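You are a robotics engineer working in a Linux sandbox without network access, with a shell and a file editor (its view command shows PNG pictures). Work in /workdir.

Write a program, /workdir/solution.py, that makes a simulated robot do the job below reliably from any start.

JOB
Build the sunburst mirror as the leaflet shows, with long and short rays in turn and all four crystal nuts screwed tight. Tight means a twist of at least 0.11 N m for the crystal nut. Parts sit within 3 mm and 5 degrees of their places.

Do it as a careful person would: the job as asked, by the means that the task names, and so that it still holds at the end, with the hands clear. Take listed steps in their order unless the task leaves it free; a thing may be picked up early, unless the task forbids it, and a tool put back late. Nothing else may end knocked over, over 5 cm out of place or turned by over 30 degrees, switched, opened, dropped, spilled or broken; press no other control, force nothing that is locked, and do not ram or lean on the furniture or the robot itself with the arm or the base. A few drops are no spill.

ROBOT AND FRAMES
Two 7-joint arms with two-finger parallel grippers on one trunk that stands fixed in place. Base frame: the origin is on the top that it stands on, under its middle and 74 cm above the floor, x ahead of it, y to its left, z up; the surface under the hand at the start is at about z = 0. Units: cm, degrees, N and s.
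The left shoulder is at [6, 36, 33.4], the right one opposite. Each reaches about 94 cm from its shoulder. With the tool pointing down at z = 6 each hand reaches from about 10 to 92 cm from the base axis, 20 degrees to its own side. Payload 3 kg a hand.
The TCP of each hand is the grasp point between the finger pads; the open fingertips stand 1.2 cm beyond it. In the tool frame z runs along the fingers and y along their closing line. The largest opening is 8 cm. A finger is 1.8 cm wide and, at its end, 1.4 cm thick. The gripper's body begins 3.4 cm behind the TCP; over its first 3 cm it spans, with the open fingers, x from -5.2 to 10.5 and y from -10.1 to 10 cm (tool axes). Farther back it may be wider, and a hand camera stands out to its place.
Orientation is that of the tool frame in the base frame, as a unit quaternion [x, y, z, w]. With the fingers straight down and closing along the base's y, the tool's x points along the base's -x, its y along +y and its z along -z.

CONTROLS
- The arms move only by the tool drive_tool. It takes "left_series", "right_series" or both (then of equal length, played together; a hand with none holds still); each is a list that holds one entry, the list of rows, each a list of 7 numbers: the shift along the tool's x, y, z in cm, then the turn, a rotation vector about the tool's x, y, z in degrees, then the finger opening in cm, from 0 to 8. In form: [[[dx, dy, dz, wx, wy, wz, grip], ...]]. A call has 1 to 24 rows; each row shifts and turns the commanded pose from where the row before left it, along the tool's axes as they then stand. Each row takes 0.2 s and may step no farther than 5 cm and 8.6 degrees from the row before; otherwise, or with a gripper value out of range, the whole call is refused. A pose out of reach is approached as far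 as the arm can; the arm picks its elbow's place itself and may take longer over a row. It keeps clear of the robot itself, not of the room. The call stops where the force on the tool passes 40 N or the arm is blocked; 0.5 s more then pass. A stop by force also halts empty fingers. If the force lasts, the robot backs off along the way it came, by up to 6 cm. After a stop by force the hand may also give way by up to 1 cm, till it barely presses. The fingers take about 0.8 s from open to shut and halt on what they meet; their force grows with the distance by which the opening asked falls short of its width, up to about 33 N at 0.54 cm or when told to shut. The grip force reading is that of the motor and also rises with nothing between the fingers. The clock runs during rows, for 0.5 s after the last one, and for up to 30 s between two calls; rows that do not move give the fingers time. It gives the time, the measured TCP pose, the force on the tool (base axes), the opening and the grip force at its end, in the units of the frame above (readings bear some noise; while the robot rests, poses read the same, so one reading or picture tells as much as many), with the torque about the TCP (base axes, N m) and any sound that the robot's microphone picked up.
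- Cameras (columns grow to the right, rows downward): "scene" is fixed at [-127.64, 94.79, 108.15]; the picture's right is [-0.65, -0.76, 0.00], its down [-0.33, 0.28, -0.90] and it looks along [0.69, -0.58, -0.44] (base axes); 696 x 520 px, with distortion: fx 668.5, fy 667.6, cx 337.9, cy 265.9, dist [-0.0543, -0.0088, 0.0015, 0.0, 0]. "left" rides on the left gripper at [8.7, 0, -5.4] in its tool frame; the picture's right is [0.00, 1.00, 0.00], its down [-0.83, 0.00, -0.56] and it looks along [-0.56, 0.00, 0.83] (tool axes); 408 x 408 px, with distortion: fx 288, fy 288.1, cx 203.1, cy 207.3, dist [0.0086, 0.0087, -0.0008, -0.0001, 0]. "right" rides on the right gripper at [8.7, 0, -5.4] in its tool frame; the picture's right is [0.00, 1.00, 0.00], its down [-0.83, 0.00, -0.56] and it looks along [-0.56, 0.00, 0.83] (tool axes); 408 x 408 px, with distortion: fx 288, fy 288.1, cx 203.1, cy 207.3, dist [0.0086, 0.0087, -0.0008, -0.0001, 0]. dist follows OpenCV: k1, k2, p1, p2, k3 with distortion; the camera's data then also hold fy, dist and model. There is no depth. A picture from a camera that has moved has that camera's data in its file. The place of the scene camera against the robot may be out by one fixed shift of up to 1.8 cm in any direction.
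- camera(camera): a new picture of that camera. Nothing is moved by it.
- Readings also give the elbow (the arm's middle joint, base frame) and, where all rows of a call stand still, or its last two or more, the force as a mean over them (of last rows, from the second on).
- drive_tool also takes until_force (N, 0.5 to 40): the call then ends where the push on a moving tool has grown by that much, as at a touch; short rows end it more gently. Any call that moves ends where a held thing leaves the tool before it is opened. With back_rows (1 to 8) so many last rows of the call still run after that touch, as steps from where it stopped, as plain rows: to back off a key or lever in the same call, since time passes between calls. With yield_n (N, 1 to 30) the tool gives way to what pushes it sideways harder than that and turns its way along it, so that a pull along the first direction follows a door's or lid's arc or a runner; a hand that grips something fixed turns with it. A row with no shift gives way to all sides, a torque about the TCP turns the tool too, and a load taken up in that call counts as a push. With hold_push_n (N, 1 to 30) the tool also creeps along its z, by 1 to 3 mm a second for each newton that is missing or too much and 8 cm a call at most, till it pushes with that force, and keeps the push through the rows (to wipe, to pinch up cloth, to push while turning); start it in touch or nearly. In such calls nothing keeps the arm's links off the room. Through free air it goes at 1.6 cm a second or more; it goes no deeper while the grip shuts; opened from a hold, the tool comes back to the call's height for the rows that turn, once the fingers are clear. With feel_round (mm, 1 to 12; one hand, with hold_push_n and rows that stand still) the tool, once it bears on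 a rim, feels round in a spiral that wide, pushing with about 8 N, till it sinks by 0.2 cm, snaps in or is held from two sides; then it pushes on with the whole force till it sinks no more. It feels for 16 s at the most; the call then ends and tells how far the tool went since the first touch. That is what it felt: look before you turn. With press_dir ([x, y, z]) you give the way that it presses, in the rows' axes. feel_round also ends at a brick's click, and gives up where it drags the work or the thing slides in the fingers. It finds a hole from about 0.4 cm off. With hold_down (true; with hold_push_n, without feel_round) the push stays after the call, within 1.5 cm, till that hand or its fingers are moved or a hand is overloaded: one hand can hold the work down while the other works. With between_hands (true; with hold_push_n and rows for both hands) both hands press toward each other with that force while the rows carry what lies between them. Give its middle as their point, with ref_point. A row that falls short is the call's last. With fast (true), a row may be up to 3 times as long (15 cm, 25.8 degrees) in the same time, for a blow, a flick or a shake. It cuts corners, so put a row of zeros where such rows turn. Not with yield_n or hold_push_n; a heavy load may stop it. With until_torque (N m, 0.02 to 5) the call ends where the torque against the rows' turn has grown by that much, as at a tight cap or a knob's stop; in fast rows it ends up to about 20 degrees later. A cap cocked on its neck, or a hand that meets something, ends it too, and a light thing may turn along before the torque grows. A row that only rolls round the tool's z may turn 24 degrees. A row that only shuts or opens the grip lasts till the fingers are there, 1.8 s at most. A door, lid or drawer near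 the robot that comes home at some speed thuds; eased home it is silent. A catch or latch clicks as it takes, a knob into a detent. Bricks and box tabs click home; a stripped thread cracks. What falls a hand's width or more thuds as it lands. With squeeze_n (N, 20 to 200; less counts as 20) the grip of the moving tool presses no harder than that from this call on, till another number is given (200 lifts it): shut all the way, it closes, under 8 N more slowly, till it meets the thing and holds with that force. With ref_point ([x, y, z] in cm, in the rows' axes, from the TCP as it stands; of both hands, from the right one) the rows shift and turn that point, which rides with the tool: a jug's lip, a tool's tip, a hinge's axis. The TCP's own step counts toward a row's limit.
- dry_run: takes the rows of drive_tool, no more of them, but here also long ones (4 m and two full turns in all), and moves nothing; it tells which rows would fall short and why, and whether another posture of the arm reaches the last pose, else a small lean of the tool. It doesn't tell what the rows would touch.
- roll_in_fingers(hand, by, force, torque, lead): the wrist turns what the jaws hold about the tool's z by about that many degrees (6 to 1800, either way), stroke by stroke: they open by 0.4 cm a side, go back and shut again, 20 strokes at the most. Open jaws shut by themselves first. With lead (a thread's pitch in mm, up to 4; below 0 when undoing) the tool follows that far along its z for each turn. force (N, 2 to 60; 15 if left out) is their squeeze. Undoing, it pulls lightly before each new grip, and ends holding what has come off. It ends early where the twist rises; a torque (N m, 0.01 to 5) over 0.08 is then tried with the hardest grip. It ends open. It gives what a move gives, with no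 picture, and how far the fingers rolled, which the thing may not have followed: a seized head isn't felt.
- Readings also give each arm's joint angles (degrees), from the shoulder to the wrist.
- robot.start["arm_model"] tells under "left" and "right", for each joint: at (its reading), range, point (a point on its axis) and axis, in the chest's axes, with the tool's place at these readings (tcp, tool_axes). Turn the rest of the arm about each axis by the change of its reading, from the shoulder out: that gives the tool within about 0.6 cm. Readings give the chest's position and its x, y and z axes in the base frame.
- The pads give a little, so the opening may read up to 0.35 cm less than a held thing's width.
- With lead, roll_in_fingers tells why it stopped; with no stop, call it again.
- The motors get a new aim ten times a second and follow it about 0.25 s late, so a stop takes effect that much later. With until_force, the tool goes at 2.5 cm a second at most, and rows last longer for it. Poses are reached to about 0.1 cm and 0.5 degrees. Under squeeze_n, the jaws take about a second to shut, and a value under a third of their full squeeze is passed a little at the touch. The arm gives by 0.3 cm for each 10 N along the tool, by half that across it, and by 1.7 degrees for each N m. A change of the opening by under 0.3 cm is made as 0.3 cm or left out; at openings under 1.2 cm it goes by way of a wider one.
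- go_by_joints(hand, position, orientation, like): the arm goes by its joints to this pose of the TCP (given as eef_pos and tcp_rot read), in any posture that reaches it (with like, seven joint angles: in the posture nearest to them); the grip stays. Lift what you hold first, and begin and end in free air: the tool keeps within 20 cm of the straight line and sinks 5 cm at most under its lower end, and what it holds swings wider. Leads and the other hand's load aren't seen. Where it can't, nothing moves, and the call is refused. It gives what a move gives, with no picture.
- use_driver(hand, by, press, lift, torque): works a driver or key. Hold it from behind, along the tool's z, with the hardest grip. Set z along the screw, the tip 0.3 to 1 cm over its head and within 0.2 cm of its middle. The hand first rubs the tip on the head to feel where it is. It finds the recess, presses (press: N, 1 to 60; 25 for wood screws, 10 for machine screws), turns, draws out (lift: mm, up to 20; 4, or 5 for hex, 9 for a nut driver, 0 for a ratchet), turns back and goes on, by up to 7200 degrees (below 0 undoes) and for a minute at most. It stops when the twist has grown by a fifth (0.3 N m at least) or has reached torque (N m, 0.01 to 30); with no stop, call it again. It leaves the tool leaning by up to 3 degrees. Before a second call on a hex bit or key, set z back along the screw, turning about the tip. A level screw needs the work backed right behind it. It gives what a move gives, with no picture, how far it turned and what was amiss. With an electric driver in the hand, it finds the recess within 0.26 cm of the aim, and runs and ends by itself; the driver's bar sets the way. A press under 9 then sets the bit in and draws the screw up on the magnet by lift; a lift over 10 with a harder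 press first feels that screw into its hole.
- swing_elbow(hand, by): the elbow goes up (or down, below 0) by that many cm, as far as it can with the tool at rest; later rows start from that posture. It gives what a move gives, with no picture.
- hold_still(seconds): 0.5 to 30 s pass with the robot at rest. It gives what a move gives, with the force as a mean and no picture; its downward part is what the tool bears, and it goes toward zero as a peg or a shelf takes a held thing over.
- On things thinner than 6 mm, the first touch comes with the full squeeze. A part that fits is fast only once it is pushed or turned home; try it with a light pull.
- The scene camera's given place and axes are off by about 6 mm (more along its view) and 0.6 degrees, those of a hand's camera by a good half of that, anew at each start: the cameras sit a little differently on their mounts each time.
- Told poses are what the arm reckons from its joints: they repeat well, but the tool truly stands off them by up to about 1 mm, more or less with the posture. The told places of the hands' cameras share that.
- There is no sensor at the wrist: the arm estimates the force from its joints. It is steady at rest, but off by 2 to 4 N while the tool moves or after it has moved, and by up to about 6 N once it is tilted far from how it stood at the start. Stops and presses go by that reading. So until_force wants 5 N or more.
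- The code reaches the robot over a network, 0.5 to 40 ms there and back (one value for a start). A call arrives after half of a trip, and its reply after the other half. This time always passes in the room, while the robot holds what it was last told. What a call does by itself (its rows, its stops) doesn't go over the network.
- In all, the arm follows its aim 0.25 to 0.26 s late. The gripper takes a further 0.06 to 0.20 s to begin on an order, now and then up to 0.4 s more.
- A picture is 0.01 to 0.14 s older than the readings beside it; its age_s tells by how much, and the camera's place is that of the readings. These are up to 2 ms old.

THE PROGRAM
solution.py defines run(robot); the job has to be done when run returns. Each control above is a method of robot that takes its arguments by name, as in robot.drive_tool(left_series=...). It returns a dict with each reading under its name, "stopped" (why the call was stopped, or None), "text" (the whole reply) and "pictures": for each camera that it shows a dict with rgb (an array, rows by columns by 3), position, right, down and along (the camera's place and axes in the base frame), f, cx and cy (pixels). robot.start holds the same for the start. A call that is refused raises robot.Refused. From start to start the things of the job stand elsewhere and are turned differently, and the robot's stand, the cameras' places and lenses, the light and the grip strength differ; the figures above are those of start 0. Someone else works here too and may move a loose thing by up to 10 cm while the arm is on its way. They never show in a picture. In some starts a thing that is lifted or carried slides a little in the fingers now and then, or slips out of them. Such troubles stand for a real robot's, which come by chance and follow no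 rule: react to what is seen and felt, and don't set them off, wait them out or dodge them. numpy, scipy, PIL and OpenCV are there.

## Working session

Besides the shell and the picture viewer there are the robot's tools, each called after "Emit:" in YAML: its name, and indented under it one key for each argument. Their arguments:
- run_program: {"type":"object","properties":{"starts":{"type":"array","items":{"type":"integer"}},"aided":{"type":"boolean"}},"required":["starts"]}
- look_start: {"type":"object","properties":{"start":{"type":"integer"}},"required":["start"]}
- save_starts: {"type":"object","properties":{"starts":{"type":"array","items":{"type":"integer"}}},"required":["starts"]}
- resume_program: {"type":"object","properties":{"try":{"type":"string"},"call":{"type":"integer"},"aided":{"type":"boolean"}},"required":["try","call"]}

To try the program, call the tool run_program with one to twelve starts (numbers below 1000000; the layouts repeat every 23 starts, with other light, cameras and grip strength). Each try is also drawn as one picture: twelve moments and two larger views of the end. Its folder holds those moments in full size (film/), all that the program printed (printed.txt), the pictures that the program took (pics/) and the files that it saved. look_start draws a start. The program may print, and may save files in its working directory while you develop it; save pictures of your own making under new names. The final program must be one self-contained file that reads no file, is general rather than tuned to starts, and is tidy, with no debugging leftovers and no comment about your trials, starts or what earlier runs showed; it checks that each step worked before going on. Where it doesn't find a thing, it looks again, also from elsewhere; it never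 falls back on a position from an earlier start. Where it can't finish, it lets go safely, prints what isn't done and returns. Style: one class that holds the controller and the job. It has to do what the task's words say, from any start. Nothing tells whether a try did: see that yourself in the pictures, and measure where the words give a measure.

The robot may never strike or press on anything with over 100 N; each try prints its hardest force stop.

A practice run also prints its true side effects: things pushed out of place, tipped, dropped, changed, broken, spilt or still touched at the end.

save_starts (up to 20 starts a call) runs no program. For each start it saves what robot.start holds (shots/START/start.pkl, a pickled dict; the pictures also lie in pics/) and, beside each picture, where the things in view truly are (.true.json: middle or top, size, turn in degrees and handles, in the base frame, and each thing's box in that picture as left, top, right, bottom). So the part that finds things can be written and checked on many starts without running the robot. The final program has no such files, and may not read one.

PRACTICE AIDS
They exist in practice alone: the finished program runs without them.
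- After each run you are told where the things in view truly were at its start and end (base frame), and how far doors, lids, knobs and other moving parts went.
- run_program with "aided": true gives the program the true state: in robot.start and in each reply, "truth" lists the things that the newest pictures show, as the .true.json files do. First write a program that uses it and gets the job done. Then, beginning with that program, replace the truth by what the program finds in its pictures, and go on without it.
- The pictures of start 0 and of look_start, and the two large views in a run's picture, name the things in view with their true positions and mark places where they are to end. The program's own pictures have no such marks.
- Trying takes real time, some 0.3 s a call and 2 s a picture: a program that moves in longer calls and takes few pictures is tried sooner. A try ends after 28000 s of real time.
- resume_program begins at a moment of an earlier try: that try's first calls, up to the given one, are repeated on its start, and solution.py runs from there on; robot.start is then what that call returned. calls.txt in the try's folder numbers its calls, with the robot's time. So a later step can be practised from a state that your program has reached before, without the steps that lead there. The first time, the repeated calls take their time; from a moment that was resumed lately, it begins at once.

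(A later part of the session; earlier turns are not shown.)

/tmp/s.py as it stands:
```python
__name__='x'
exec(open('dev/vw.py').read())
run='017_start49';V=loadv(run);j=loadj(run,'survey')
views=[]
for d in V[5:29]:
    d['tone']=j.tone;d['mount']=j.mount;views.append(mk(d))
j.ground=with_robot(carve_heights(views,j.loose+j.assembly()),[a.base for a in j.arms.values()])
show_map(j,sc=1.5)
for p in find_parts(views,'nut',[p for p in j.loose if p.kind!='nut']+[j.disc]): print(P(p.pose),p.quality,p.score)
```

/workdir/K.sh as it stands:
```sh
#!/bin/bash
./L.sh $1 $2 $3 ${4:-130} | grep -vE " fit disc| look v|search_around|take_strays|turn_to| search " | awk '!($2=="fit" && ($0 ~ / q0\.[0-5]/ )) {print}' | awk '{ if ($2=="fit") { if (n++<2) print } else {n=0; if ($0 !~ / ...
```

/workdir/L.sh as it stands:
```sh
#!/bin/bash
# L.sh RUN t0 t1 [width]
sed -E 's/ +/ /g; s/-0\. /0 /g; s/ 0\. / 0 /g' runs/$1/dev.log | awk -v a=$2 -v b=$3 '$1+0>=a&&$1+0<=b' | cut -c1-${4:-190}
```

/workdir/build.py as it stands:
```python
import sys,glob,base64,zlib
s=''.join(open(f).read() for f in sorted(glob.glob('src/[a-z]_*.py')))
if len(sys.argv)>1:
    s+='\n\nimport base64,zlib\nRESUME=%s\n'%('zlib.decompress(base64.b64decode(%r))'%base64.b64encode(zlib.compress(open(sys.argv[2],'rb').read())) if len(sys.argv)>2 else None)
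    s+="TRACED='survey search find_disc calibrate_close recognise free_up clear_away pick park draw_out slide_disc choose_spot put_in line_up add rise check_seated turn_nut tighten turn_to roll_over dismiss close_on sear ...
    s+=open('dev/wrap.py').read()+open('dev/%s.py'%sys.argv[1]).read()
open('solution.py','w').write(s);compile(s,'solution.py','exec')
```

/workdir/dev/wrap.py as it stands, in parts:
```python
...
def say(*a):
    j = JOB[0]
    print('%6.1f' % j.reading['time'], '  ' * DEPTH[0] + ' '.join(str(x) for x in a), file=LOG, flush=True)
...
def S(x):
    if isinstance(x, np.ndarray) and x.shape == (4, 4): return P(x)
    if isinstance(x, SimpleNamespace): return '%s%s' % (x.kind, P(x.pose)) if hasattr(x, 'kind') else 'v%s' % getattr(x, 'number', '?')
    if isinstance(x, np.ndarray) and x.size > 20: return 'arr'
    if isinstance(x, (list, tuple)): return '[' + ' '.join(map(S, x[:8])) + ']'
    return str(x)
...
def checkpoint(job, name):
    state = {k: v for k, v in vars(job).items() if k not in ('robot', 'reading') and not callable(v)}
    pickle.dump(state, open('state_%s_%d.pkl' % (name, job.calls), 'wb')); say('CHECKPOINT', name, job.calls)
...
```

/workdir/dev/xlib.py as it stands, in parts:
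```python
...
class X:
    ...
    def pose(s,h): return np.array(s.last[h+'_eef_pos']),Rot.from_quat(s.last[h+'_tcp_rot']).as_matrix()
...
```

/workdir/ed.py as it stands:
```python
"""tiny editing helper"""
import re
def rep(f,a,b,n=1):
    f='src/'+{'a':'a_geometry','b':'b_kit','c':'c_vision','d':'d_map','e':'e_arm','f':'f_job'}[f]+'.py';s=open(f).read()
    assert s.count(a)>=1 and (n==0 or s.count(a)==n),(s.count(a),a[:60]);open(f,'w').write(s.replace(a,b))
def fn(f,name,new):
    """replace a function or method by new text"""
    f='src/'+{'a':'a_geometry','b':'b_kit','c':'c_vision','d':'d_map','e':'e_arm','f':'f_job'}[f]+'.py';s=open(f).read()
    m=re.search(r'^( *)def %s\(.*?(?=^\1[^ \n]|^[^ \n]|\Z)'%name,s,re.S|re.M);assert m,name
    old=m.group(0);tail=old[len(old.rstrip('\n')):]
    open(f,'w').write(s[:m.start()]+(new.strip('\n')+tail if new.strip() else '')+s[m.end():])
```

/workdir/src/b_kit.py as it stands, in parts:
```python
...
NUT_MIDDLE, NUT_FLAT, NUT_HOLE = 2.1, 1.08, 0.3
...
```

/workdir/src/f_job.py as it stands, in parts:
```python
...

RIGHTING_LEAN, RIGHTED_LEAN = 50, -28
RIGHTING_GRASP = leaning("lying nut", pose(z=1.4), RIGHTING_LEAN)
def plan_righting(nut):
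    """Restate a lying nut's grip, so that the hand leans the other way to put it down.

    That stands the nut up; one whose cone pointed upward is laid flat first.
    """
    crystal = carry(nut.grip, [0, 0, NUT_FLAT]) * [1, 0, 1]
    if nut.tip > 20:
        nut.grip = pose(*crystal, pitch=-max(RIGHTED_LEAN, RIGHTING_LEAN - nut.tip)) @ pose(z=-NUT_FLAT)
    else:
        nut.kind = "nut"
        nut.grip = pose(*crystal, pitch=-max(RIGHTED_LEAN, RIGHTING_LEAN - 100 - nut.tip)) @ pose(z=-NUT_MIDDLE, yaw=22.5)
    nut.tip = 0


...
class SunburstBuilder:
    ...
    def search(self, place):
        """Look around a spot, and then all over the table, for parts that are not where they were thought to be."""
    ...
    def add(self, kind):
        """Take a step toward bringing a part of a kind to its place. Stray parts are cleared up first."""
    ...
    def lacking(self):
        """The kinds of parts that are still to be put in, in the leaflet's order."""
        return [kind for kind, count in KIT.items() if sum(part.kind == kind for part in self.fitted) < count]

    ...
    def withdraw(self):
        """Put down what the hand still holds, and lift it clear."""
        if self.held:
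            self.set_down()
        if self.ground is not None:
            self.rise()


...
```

```bash
cd /workdir && cat > dev/m9.py <<'EOF'
def main(j):
    j.mirages=[];j.missed=[];t0=j.reading['time']
    say('LOOSE',S(j.loose),len(j.fitted))
    j.loose=[p for p in j.loose if not p.stray]
    try:
        j.search(pose(32.9,-12,0))
        for _ in range(14):
            if not j.lacking() or j.reading['time']>t0+600: break
            j.add(j.lacking()[0])
    finally:
        checkpoint(j,'last');j.withdraw()
EOF
python build.py m9 runs/036_start222/state_end_1013.pkl
```

```text
(no output)
```

Emit:
resume_program:
  try: "036_start222"
  call: 1155

```text
start 222: the program ran to its end; ended at 1931 s after 191 calls; force stops 0; side effects: none; picture: runs/039_start222/film.png
truly, at the start (base frame, cm): backing disc middle [25.6, -33.6, 1.7], turned -109.0 degrees; long gold ray middle [9.2, -10.8, 0.6], turned 84.0 degrees; short silver ray middle [31.6, -12.8, 0.6], turned 89.0 degrees; long gold ray middle [36.2, -8.4, 0.6], turned 90.0 degrees; short silver ray middle [40.1, -4.3, 0.6], turned 95.0 degrees; long gold ray middle [6.6, -52.1, 0.6], turned -69.0 degrees; short silver ray middle [16.5, -59.8, 0.6], turned -83.0 degrees; long gold ray middle [28.0, -56.4, 0.6], turned -101.0 degrees; short silver ray middle [33.7, -53.3, 0.6], turned -92.0 degrees; long gold ray middle [37.4, -58.8, 0.6], turned -87.0 degrees; short silver ray middle [41.5, -44.8, 0.6], turned -93.0 degrees; gold-rimmed mirror middle [40.9, -74.6, 0.8], turned -95.0 degrees; copper bezel middle [25.0, 11.8, 0.8], turned -80.0 degrees; crystal nut middle [6.1, -67.1, 1.6], turned -56.0 degrees; crystal nut middle [23.8, -66.0, 1.6], turned -81.0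 degrees; crystal nut middle [24.9, -70.5, 1.6], turned -108.0 degrees
truly, at the end (base frame, cm): backing disc middle [23.2, 10.5, 1.7], turned -100.0 degrees; long gold ray middle [13.7, 7.1, 1.2], turned -161.0 degrees; short silver ray middle [28.8, 17.0, 1.2], turned 50.0 degrees; long gold ray middle [32.6, 13.9, 1.2], turned 20.0 degrees; short silver ray middle [31.6, 8.9, 1.2], turned -11.0 degrees; long gold ray middle [25.0, 20.3, 1.2], turned 80.0 degrees; short silver ray middle [20.4, 18.5, 1.2], turned 109.0 degrees; long gold ray middle [21.4, 0.6, 1.2], turned -100.0 degrees; short silver ray middle [14.8, 12.0, 1.2], turned 170.0 degrees; long gold ray middle [15.6, 16.9, 1.2], turned 140.0 degrees; short silver ray middle [26.0, 2.4, 1.2], turned -71.0 degrees; long gold ray middle [30.8, 4.0, 1.2], turned -40.0 degrees; short silver ray middle [17.6, 4.0, 1.2], turned -131.0 degrees; gold-rimmed mirror middle [23.2, 10.5, 2.7], turned 12.0 degrees; copper bezel middle [23.2, 10.4, 3.0], turned -100.0 degrees; crystal nut middle [6.1, -67.1, 1.6], turned -56.0 degrees
t 1931.3 fitted 15 cpu 69
```

```bash
cd /workdir && ./K.sh 039_start222 1600 2000 150 | grep -v "<pick\|<add\|<search\|<dismiss\|<recog"| head -90; cat runs/039_start222/printed.txt
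```

```text
1678.9 LOOSE [nut(31.15,-73.20,0.00 y0.6 t0.0) nut(5.93,-67.02,0.00 y-2.0 t0.0)] 15
1681.5 add nut
1681.5 pick nut(32.82,-12.15,0.00 y6.1 t0.0)
1685.1 recognise nut(32.82,-12.15,0.00 y6.1 t0.0)
1685.1 dismiss nut(32.82,-12.15,0.00 y6.1 t0.0)
1695.8 add nut
1695.8 pick nut(33.01,-11.97,0.00 y8.8 t0.0)
1699.2 recognise nut(33.01,-11.97,0.00 y8.8 t0.0)
1699.2 dismiss nut(33.01,-11.97,0.00 y8.8 t0.0)
1709.7 fit lying nut q0.70 n211 d [ 0.05 0.17 -0.14 -0.03 1.77 3.61] (32.85,-11.95,0.71 y97.6 t61.8) 
1709.7 fit lying nut q0.89 n210 d [ 0.17 0.01 -0.04 0.06 -0.42 0.73] (31.90,-11.96,0.91 y60.2 t89.6) 
1709.7 add nut
1709.7 pick lying nut(32.98,-11.96,0.00 y-0.1 t0.0)
1725.6 recognise lying nut(32.98,-11.96,0.00 y-0.1 t0.0)
1725.6 fit lying nut q0.86 n76 d [0.2 0.02 0.12 0.24 2.95 0.23] (32.02,-11.94,0.88 y174.5 t92.5) 
1725.6 fit lying nut q0.87 n75 d [ 0.21 0.03 0.12 -0.21 2.71 -1.19] (32.08,-11.64,0.86 y-170.5 t92.3) 
1725.6 close_on lying nut(33.10,-11.97,0.00 y-17.8 t0.0) (0.00,0.00,1.40 y0.0 t0.0)
1730.8 .1046 drive 2 (33.07,-11.99,1.47 y-17.9 t0.3) w1.96 F [0.3, -1.1, 1.1] T 0.36 q [ 20 0 159 0 59] 
1732.1 .1047 drive 4 (33.06,-11.98,4.45 y-17.9 t0.3) w1.96 F [-0.3, 0.2, 0.8] T 0.19 q [ 13 0 161 0 59] 
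1732.1 put_in
1732.1 park
1735.4 .1048 drive 11 (36.76,-13.67,2.49 y35.7 t0.1) w1.96 F [1.1, -2.7, 2.4] T 0.23 q [ 19 5 156 -19 15] 
1737.1 .1049 drive 6 (36.77,-13.69,1.45 y36.3 t0.1) w1.96 F [1.8, 0.2, 4.2] T 0.3 q [ 21 4 156 -20 15] 
1739.6 add nut
1739.6 pick lying nut(36.75,-13.66,0.00 y36.0 t0.0)
1742.0 recognise lying nut(36.75,-13.66,0.00 y36.0 t0.0)
1742.0 fit lying nut q0.98 n60 d [ 0.42 -0.04 -0.09 0.21 -1.21 0.11] (35.81,-14.39,0.71 y-149.7 t91.1) 
1742.0 fit lying nut q0.81 n59 d [ 0.35 -0.07 -0.11 -0.16 0.17 -0.05] (35.63,-14.10,0.77 y-160.9 t92.5) 
1742.0 close_on lying nut(36.69,-13.76,0.00 y35.8 t0.0) (0.00,0.00,1.66 y0.0 t50.0)
1746.8 .1056 drive 2 (36.77,-13.78,1.64 y35.1 t50.0) w1.96 F [0.5, 1.7, 2.0] T 0.52 q [ 38 14 120 -8 7] 
1748.3 .1057 drive 5 (39.65,-11.70,4.63 y35.2 t50.1) w1.96 F [0.4, 1.5, 0.4] T 0.42 q [ 38 14 113 -8 7] 
1748.3 put_in
1748.3 park
1752.5 .1058 drive 13 (39.70,-11.67,1.64 y35.1 t50.0) w1.96 F [2.0, 1.2, 3.3] T 0.34 q [ 42 14 112 -8 7] stopped in row 10 (right hand): the force on 
1758.1 add nut
1758.1 pick nut(39.69,-11.67,0.00 y0.3 t0.0)
1761.7 recognise nut(39.69,-11.67,0.00 y0.3 t0.0)
1761.7 dismiss nut(39.69,-11.67,0.00 y0.3 t0.0)
1764.9 add nut
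1764.9 pick nut(39.68,-11.67,0.00 y-0.1 t0.0)
1768.5 recognise nut(39.68,-11.67,0.00 y-0.1 t0.0)
1768.5 dismiss nut(39.68,-11.67,0.00 y-0.1 t0.0)
1779.2 fit lying nut q0.74 n211 d [-0.06 -0.12 -0.27 0.01 5.17 -2.53] (39.80,-11.81,0.74 y84.0 t65.2) 
1779.2 fit lying nut q0.90 n210 d [ 0.01 -0.02 0 0.38 -0.38 -1.17] (38.60,-11.68,1.07 y-72.4 t89.6) 
1779.2 add nut
1779.2 pick lying nut(39.68,-11.69,0.00 y-0.4 t0.0)
1794.5 recognise lying nut(39.68,-11.69,0.00 y-0.4 t0.0)
1794.5 fit lying nut q0.88 n76 d [0.2 0.02 0.11 0.28 2.97 0.17] (38.71,-11.66,0.87 y175.6 t92.6) 
1794.5 fit lying nut q0.87 n75 d [ 0.21 0.04 0.12 -0.23 2.52 -0.77] (38.78,-11.35,0.86 y-178.3 t92.1) 
1794.5 close_on lying nut(39.79,-11.67,0.00 y-0.7 t0.0) (0.00,0.00,1.40 y0.0 t0.0)
1799.4 .1087 drive 2 (39.79,-11.68,1.38 y-0.9 t0.3) w2.04 F [0.8, -0.7, 2.4] T 0.08 q [ 23 5 150 -15 47] 
1800.8 .1088 drive 4 (39.78,-11.70,4.43 y-0.9 t0.3) w2.04 F [1.3, -0.9, 0.5] T 0.06 q [ 18 9 151 -12 45] 
1800.8 put_in
1800.8 park
1803.3 .1089 drive 8 (38.69,-6.59,2.31 y42.2 t0.1) w2.04 F [-0.1, -1.0, 2.1] T 0.19 q [ 24 13 145 -26 19] 
1804.9 .1090 drive 5 (38.65,-6.62,1.36 y42.1 t0.1) w2.04 F [-0.2, -0.6, 2.6] T 0.1 q [ 26 12 145 -27 20] 
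1807.2 add nut
1807.2 pick lying nut(38.69,-6.57,0.00 y42.0 t0.0)
1809.6 recognise lying nut(38.69,-6.57,0.00 y42.0 t0.0)
1809.6 fit lying nut q0.83 n60 d [ 0.48 -0.02 -0.19 0.43 -1.85 0.19] (37.74,-7.44,0.66 y-151.8 t90.7) 
1809.6 fit lying nut q0.90 n59 d [ 0.45 -0.09 -0.16 -0.37 -1.9 0.1 ] (37.58,-7.16,0.68 y-164.9 t90.7) 
1809.6 close_on lying nut(38.56,-6.71,0.00 y24.4 t0.0) (0.00,0.00,1.66 y0.0 t50.0)
1815.0 .1097 drive 2 (38.56,-6.71,1.69 y25.0 t50.1) w2.00 F [0.9, 1.1, 2.9] T 0.31 q [ 45 19 108 -2 16] 
1816.5 .1098 drive 5 (41.74,-5.26,4.70 y25.0 t50.1) w2.00 F [0.5, -1.1, 2.6] T 0.17 q [ 45 19 101 -2 16] 
1816.5 put_in
1816.5 park
1820.7 .1099 drive 13 (41.80,-5.18,1.68 y25.0 t50.1) w2.00 F [1.1, -0.2, 4.3] T 0.32 q [ 49 18 100 -2 15] stopped in row 10 (right hand): the force on
1826.1 add nut
1826.1 pick nut(41.82,-5.17,0.00 y-1.2 t0.0)
1829.9 recognise nut(41.82,-5.17,0.00 y-1.2 t0.0)
1829.9 dismiss nut(41.82,-5.17,0.00 y-1.2 t0.0)
1833.5 add nut
1833.5 pick nut(41.84,-5.15,0.00 y-0.6 t0.0)
1837.2 recognise nut(41.84,-5.15,0.00 y-0.6 t0.0)
1837.2 dismiss nut(41.84,-5.15,0.00 y-0.6 t0.0)
1847.9 fit lying nut q0.60 n218 d [ 0.13 0.02 -0.18 0.03 2.54 -0.94] (42.55,-5.89,0.34 y133.0 t62.5) 
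1847.9 fit lying nut q0.90 n210 d [ 0.06 -0.04 -0.01 0.02 -0.98 -1.29] (40.75,-5.19,1.02 y-52.8 t89.0) 
1847.9 add nut
1847.9 pick lying nut(41.83,-5.19,0.00 y-0.0 t0.0)
1862.5 recognise lying nut(41.83,-5.19,0.00 y-0.0 t0.0)
1862.5 fit lying nut q0.80 n76 d [0.2 0.03 0.1 0.21 3.19 0.22] (40.86,-5.16,0.86 y174.2 t92.2) 
1862.5 fit lying nut q0.83 n75 d [ 0.21 0.04 0.09 -0.34 3.19 -0.74] (40.91,-4.85,0.86 y-179.2 t92.2) 
1862.5 close_on lying nut(41.94,-5.18,0.00 y-17.7 t0.0) (0.00,0.00,1.40 y0.0 t0.0)
1867.7 .1128 drive 2 (41.84,-5.20,1.42 y-17.5 t0.1) w1.96 F [0.5, -0.9, 1.6] T 0.12 q [ 28 6 140 -11 66] 
1869.0 .1129 drive 4 (41.87,-5.19,4.43 y-17.5 t0.1) w1.96 F [-0.7, -1.4, 1.8] T 0.08 q [ 22 7 141 -10 65] 
1869.0 put_in
1869.0 park
1872.9 .1130 drive 14 (37.23,-7.92,2.39 y66.7 t0.1) w1.96 F [0.5, -0.4, 0.9] T 0.0 q [ 24 18 148 -38 3] 
1874.6 .1131 drive 6 (37.12,-7.84,1.42 y67.2 t0.1) w1.96 F [1.0, -1.5, 1.1] T 0.22 q [ 25 16 147 -39 4] 
1878.0 add nut
t 1931.3 fitted 15 cpu 69
```

```bash
cd /workdir && cat > /tmp/e.py <<'EOF'
import sys;sys.path.insert(0,'.')
from ed import *
rep('f','RIGHTING_LEAN, RIGHTED_LEAN = 50, -28','RIGHTING_LEAN, RIGHTED_LEAN, LAYING_LEAN = 50, -28, -10')
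rep('f','''        nut.grip = pose(*crystal, pitch=-max(RIGHTED_LEAN, RIGHTING_LEAN - nut.tip)) @ pose(z=-NUT_FLAT)
    else:
        nut.kind = "nut"
        nut.grip = pose(*crystal, pitch=-max(RIGHTED_LEAN, RIGHTING_LEAN - 100 - nut.tip)) @ pose(z=-NUT_MIDDLE, yaw=22.5)
    nut.tip = 0
''','''        lean = max(LAYING_LEAN, RIGHTING_LEAN - nut.tip)
        nut.grip = pose(*crystal, pitch=-lean) @ pose(z=-NUT_FLAT - 0.1)
        nut.tip -= RIGHTING_LEAN - lean
    else:
        lean = max(RIGHTED_LEAN, RIGHTING_LEAN - 100 - nut.tip)
        nut.grip = pose(*crystal, pitch=-lean) @ pose(z=-NUT_MIDDLE, yaw=22.5)
        nut.kind, nut.tip = "nut", 0
''')
EOF
python /tmp/e.py; python build.py m9 runs/036_start222/state_end_1013.pkl
```

```text
(no output)
```

Emit:
resume_program:
  try: "036_start222"
  call: 1155

```text
start 222: the program ran to its end; ended at 2419 s after 251 calls; force stops 0; side effects: none; picture: runs/040_start222/film.png
truly, at the start (base frame, cm): backing disc middle [25.6, -33.6, 1.7], turned -109.0 degrees; long gold ray middle [9.2, -10.8, 0.6], turned 84.0 degrees; short silver ray middle [31.6, -12.8, 0.6], turned 89.0 degrees; long gold ray middle [36.2, -8.4, 0.6], turned 90.0 degrees; short silver ray middle [40.1, -4.3, 0.6], turned 95.0 degrees; long gold ray middle [6.6, -52.1, 0.6], turned -69.0 degrees; short silver ray middle [16.5, -59.8, 0.6], turned -83.0 degrees; long gold ray middle [28.0, -56.4, 0.6], turned -101.0 degrees; short silver ray middle [33.7, -53.3, 0.6], turned -92.0 degrees; long gold ray middle [37.4, -58.8, 0.6], turned -87.0 degrees; short silver ray middle [41.5, -44.8, 0.6], turned -93.0 degrees; gold-rimmed mirror middle [40.9, -74.6, 0.8], turned -95.0 degrees; copper bezel middle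 [25.0, 11.8, 0.8], turned -80.0 degrees; crystal nut middle [6.1, -67.1, 1.6], turned -56.0 degrees; crystal nut middle [23.8, -66.0, 1.6], turned -81.0 degrees; crystal nut middle [24.9, -70.5, 1.6], turned -108.0 degrees
truly, at the end (base frame, cm): backing disc middle [23.0, 10.1, 1.7], turned -102.0 degrees; long gold ray middle [13.3, 7.1, 1.2], turned -163.0 degrees; short silver ray middle [28.8, 16.5, 1.2], turned 48.0 degrees; long gold ray middle [32.5, 13.2, 1.2], turned 17.0 degrees; short silver ray middle [31.3, 8.4, 1.2], turned -12.0 degrees; long gold ray middle [25.0, 19.9, 1.2], turned 78.0 degrees; short silver ray middle [20.4, 18.3, 1.2], turned 107.0 degrees; long gold ray middle [20.9, 0.3, 1.2], turned -102.0 degrees; short silver ray middle [14.6, 11.8, 1.2], turned 169.0 degrees; long gold ray middle [15.5, 16.9, 1.2], turned 138.0 degrees; short silver ray middle [25.6, 2.0, 1.2], turned -72.0 degrees; long gold ray middle [30.5, 3.4, 1.2], turned -42.0 degrees; short silver ray middle [17.3, 3.7, 1.2], turned -131.0 degrees; gold-rimmed mirror middle [23.0, 10.2, 2.7], turned 10.0 degrees; copper bezel middle [23.0, 10.1, 3.0], turned -102.0 degrees; crystal nut middle [23.3, 4.4, 4.2], turned -133.0 degrees
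t 2418.8 fitted 18 cpu 43
```

```bash
cd /workdir && ./K.sh 040_start222 1746 1830 150 | grep -v "<pick\|<add\|<search\|<dismiss\|<recog"| head -50
```

```text
1746.8 recognise lying nut(36.73,-13.68,0.00 y36.0 t0.0)
1746.8 fit lying nut q0.98 n60 d [ 0.46 -0.06 -0.15 0.07 -0.93 0.22] (35.76,-14.46,0.66 y-155.4 t91.1) 
1746.8 fit lying nut q0.78 n59 d [ 0.37 -0.13 -0.13 -0.04 -0.25 -0.82] (35.61,-14.18,0.75 y-137.1 t91.8) 
1746.8 close_on lying nut(36.63,-13.82,0.00 y35.9 t0.0) (0.00,0.00,1.66 y0.0 t50.0)
1751.6 .1059 drive 2 (36.61,-13.77,1.70 y35.9 t50.2) w1.96 F [2.4, 0.0, 3.0] T 0.12 q [ 38 12 120 -7 6] 
1753.1 .1060 drive 5 (39.53,-11.70,4.69 y36.0 t50.2) w1.96 F [1.6, -0.4, 1.4] T 0.1 q [ 37 12 114 -7 5] 
1753.1 put_in
1753.1 park
1756.4 .1061 drive 11 (38.67,-6.57,2.52 y41.7 t10.1) w1.96 F [2.0, -0.8, 1.6] T 0.2 q [ 24 -2 150 -23 19] 
1758.1 .1062 drive 6 (38.68,-6.55,1.47 y42.3 t10.1) w1.96 F [0.6, -0.3, 2.1] T 0.2 q [ 26 -4 150 -23 19] 
1761.4 add nut
1761.4 pick lying nut(39.08,-6.21,0.00 y42.0 t0.0)
1764.2 recognise lying nut(39.08,-6.21,0.00 y42.0 t0.0)
1764.2 dismiss lying nut(39.08,-6.21,0.00 y42.0 t0.0)
1774.8 fit lying nut q0.80 n180 d [-0.1 0 0.05 0 -0.77 2.75] (38.62,-6.61,0.07 y47.9 t20.8) 
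1774.8 fit lying nut q0.89 n160 d [-0.16 0.01 0.03 -0.03 -0.14 -1.65] (38.31,-6.91,0.03 y43.3 t0.1) 
1774.8 add nut
1774.8 pick lying nut(38.31,-6.91,0.03 y43.3 t0.0)
1791.0 recognise lying nut(38.31,-6.91,0.03 y43.3 t0.0)
1791.0 fit lying nut q0.87 n60 d [ 0.09 -0.05 -0.14 0.03 -1.37 -0.22] (38.41,-6.88,-0.10 y43.1 t1.5) 
1791.0 fit lying nut q0.88 n60 d [ 0.09 -0.05 -0.14 0.02 -1.35 -0.17] (38.41,-6.88,-0.10 y43.2 t1.4) 
1791.0 close_on lying nut(38.39,-6.90,0.00 y43.2 t0.0) (0.00,0.00,1.66 y0.0 t50.0)
1795.8 .1081 drive 2 (38.36,-6.88,1.68 y43.3 t49.9) w1.96 F [0.7, -0.2, 3.0] T 0.26 q [ 44 15 107 -10 7] 
1797.3 .1082 drive 5 (40.97,-4.42,4.69 y43.3 t49.9) w1.96 F [1.1, 1.0, 2.1] T 0.27 q [ 45 15 100 -10 6] 
1797.3 put_in
1797.3 park
1800.9 .1083 drive 13 (41.99,-1.28,3.20 y43.8 t27.7) w1.96 F [0.0, -2.0, 0.8] T 0.22 q [ 34 -19 146 -21 22] 
1800.9 measure_held v17
1800.9 fit nut q0.79 n38 d [ 0.05 -0.06 0 0.05 0.06 0.01] (42.48,-0.85,0.98 y66.3 t0.4) 
1800.9 fit nut q0.62 n47 d [ 0.54 -0.22 0.05 0.01 0.03 -0.02] (42.63,-0.65,0.89 y66.3 t0.3) 
1802.0 .1085 drive 2 (41.93,-1.38,3.18 y43.8 t28.2) w1.96 F [0.3, -2.0, 0.4] T 0.23 q [ 34 -19 146 -20 22] 
1803.8 .1086 drive 6 (41.83,-1.29,2.43 y44.4 t28.1) w1.96 F [-0.8, -2.0, 1.7] T 0.28 q [ 36 -19 146 -20 22] stopped in row 6 (right hand): the force o
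1806.1 add nut
1806.1 pick nut(42.38,-0.87,0.00 y66.5 t0.0)
1808.9 recognise nut(42.38,-0.87,0.00 y66.5 t0.0)
1808.9 close_on nut(41.91,-1.23,0.00 y73.0 t0.0) (0.00,0.00,2.90 y-22.5 t0.0)
1813.3 .1094 drive 2 (41.92,-1.22,2.92 y50.3 t0.1) w1.96 F [0.0, -0.7, 2.4] T 0.27 q [ 29 17 134 -25 12] 
1814.3 .1095 drive 2 (41.96,-1.20,3.93 y50.3 t0.1) w1.96 F [0.3, -0.5, 0.8] T 0.07 q [ 27 18 135 -24 11] 
1814.3 put_in
1818.1 .1096 drive 16 (22.56,16.10,7.29 y72.2 t0.1) w1.96 F [0.1, -1.1, 1.5] T 0.19 q [ 29 28 126 -27 19] 
1818.1 line_up (5.51,1.48,2.63 y15.0 t0.0) 1.8500000000000005 0.4
1818.1 measure_held v19
1818.1 fit nut q0.92 n37 d [ 0.02 -0.04 0.01 -0.02 0.09 -0.25] (22.60,16.13,4.38 y94.4 t0.1) 
1819.5 .1098 drive 2 (22.79,16.05,6.88 y72.0 t0.1) w1.96 F [0.8, -0.6, 1.4] T 0.22 q [ 30 27 126 -27 19] 
1819.5 line_up (5.51,1.48,2.63 y15.0 t0.0) 1.3000000000000005 0.12
1819.5 measure_held v20
1819.5 fit nut q0.95 n38 d [ 0.02 0.04 0 -0.02 0.07 -0.22] (22.79,16.10,3.97 y94.1 t0.2) 
1819.5 sink (5.51,1.48,2.63 y15.0 t0.0)
1822.0 .1100 drive 8 (22.73,16.06,5.95 y72.6 t0.1) w1.96 F [-1.9, -0.2, 0.8] T 0.24 q [ 31 26 126 -28 19] stopped in row 8 (right hand): the force on 
1822.0 turn_nut nut(22.79,16.10,3.97 y94.1 t0.2) 5
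```

```bash
cd /workdir && export OMP_NUM_THREADS=1 OPENBLAS_NUM_THREADS=1 && rm -rf /tmp/src_bak10 && cp -r src /tmp/src_bak10 && python build.py && timeout 500 python dev/sim.py 0 0 9 21 2>&1 | cut -c1-220 | tail; python build.py m5
```

```text
9 r 18 spot [45. 64.] {'park': 9, 'high': np.int64(0), 'slide': 1, 'reloc': 1, 'drag10/2.1': 1} z>2: 0.40 of 1820 14s ok
21 l 18 spot [ 57. -50.] {'park': 9, 'high': np.int64(0), 'slide': 1, 'reloc': 5, 'drag-9/2.1': 1, 'drag50/1.9': 1, 'drag50/2.3': 1, 'noik': 2, 'drag31/2.3': 1, 'drag10/2.1': 1} z>2: 0.59 of 1526 26s ok
```

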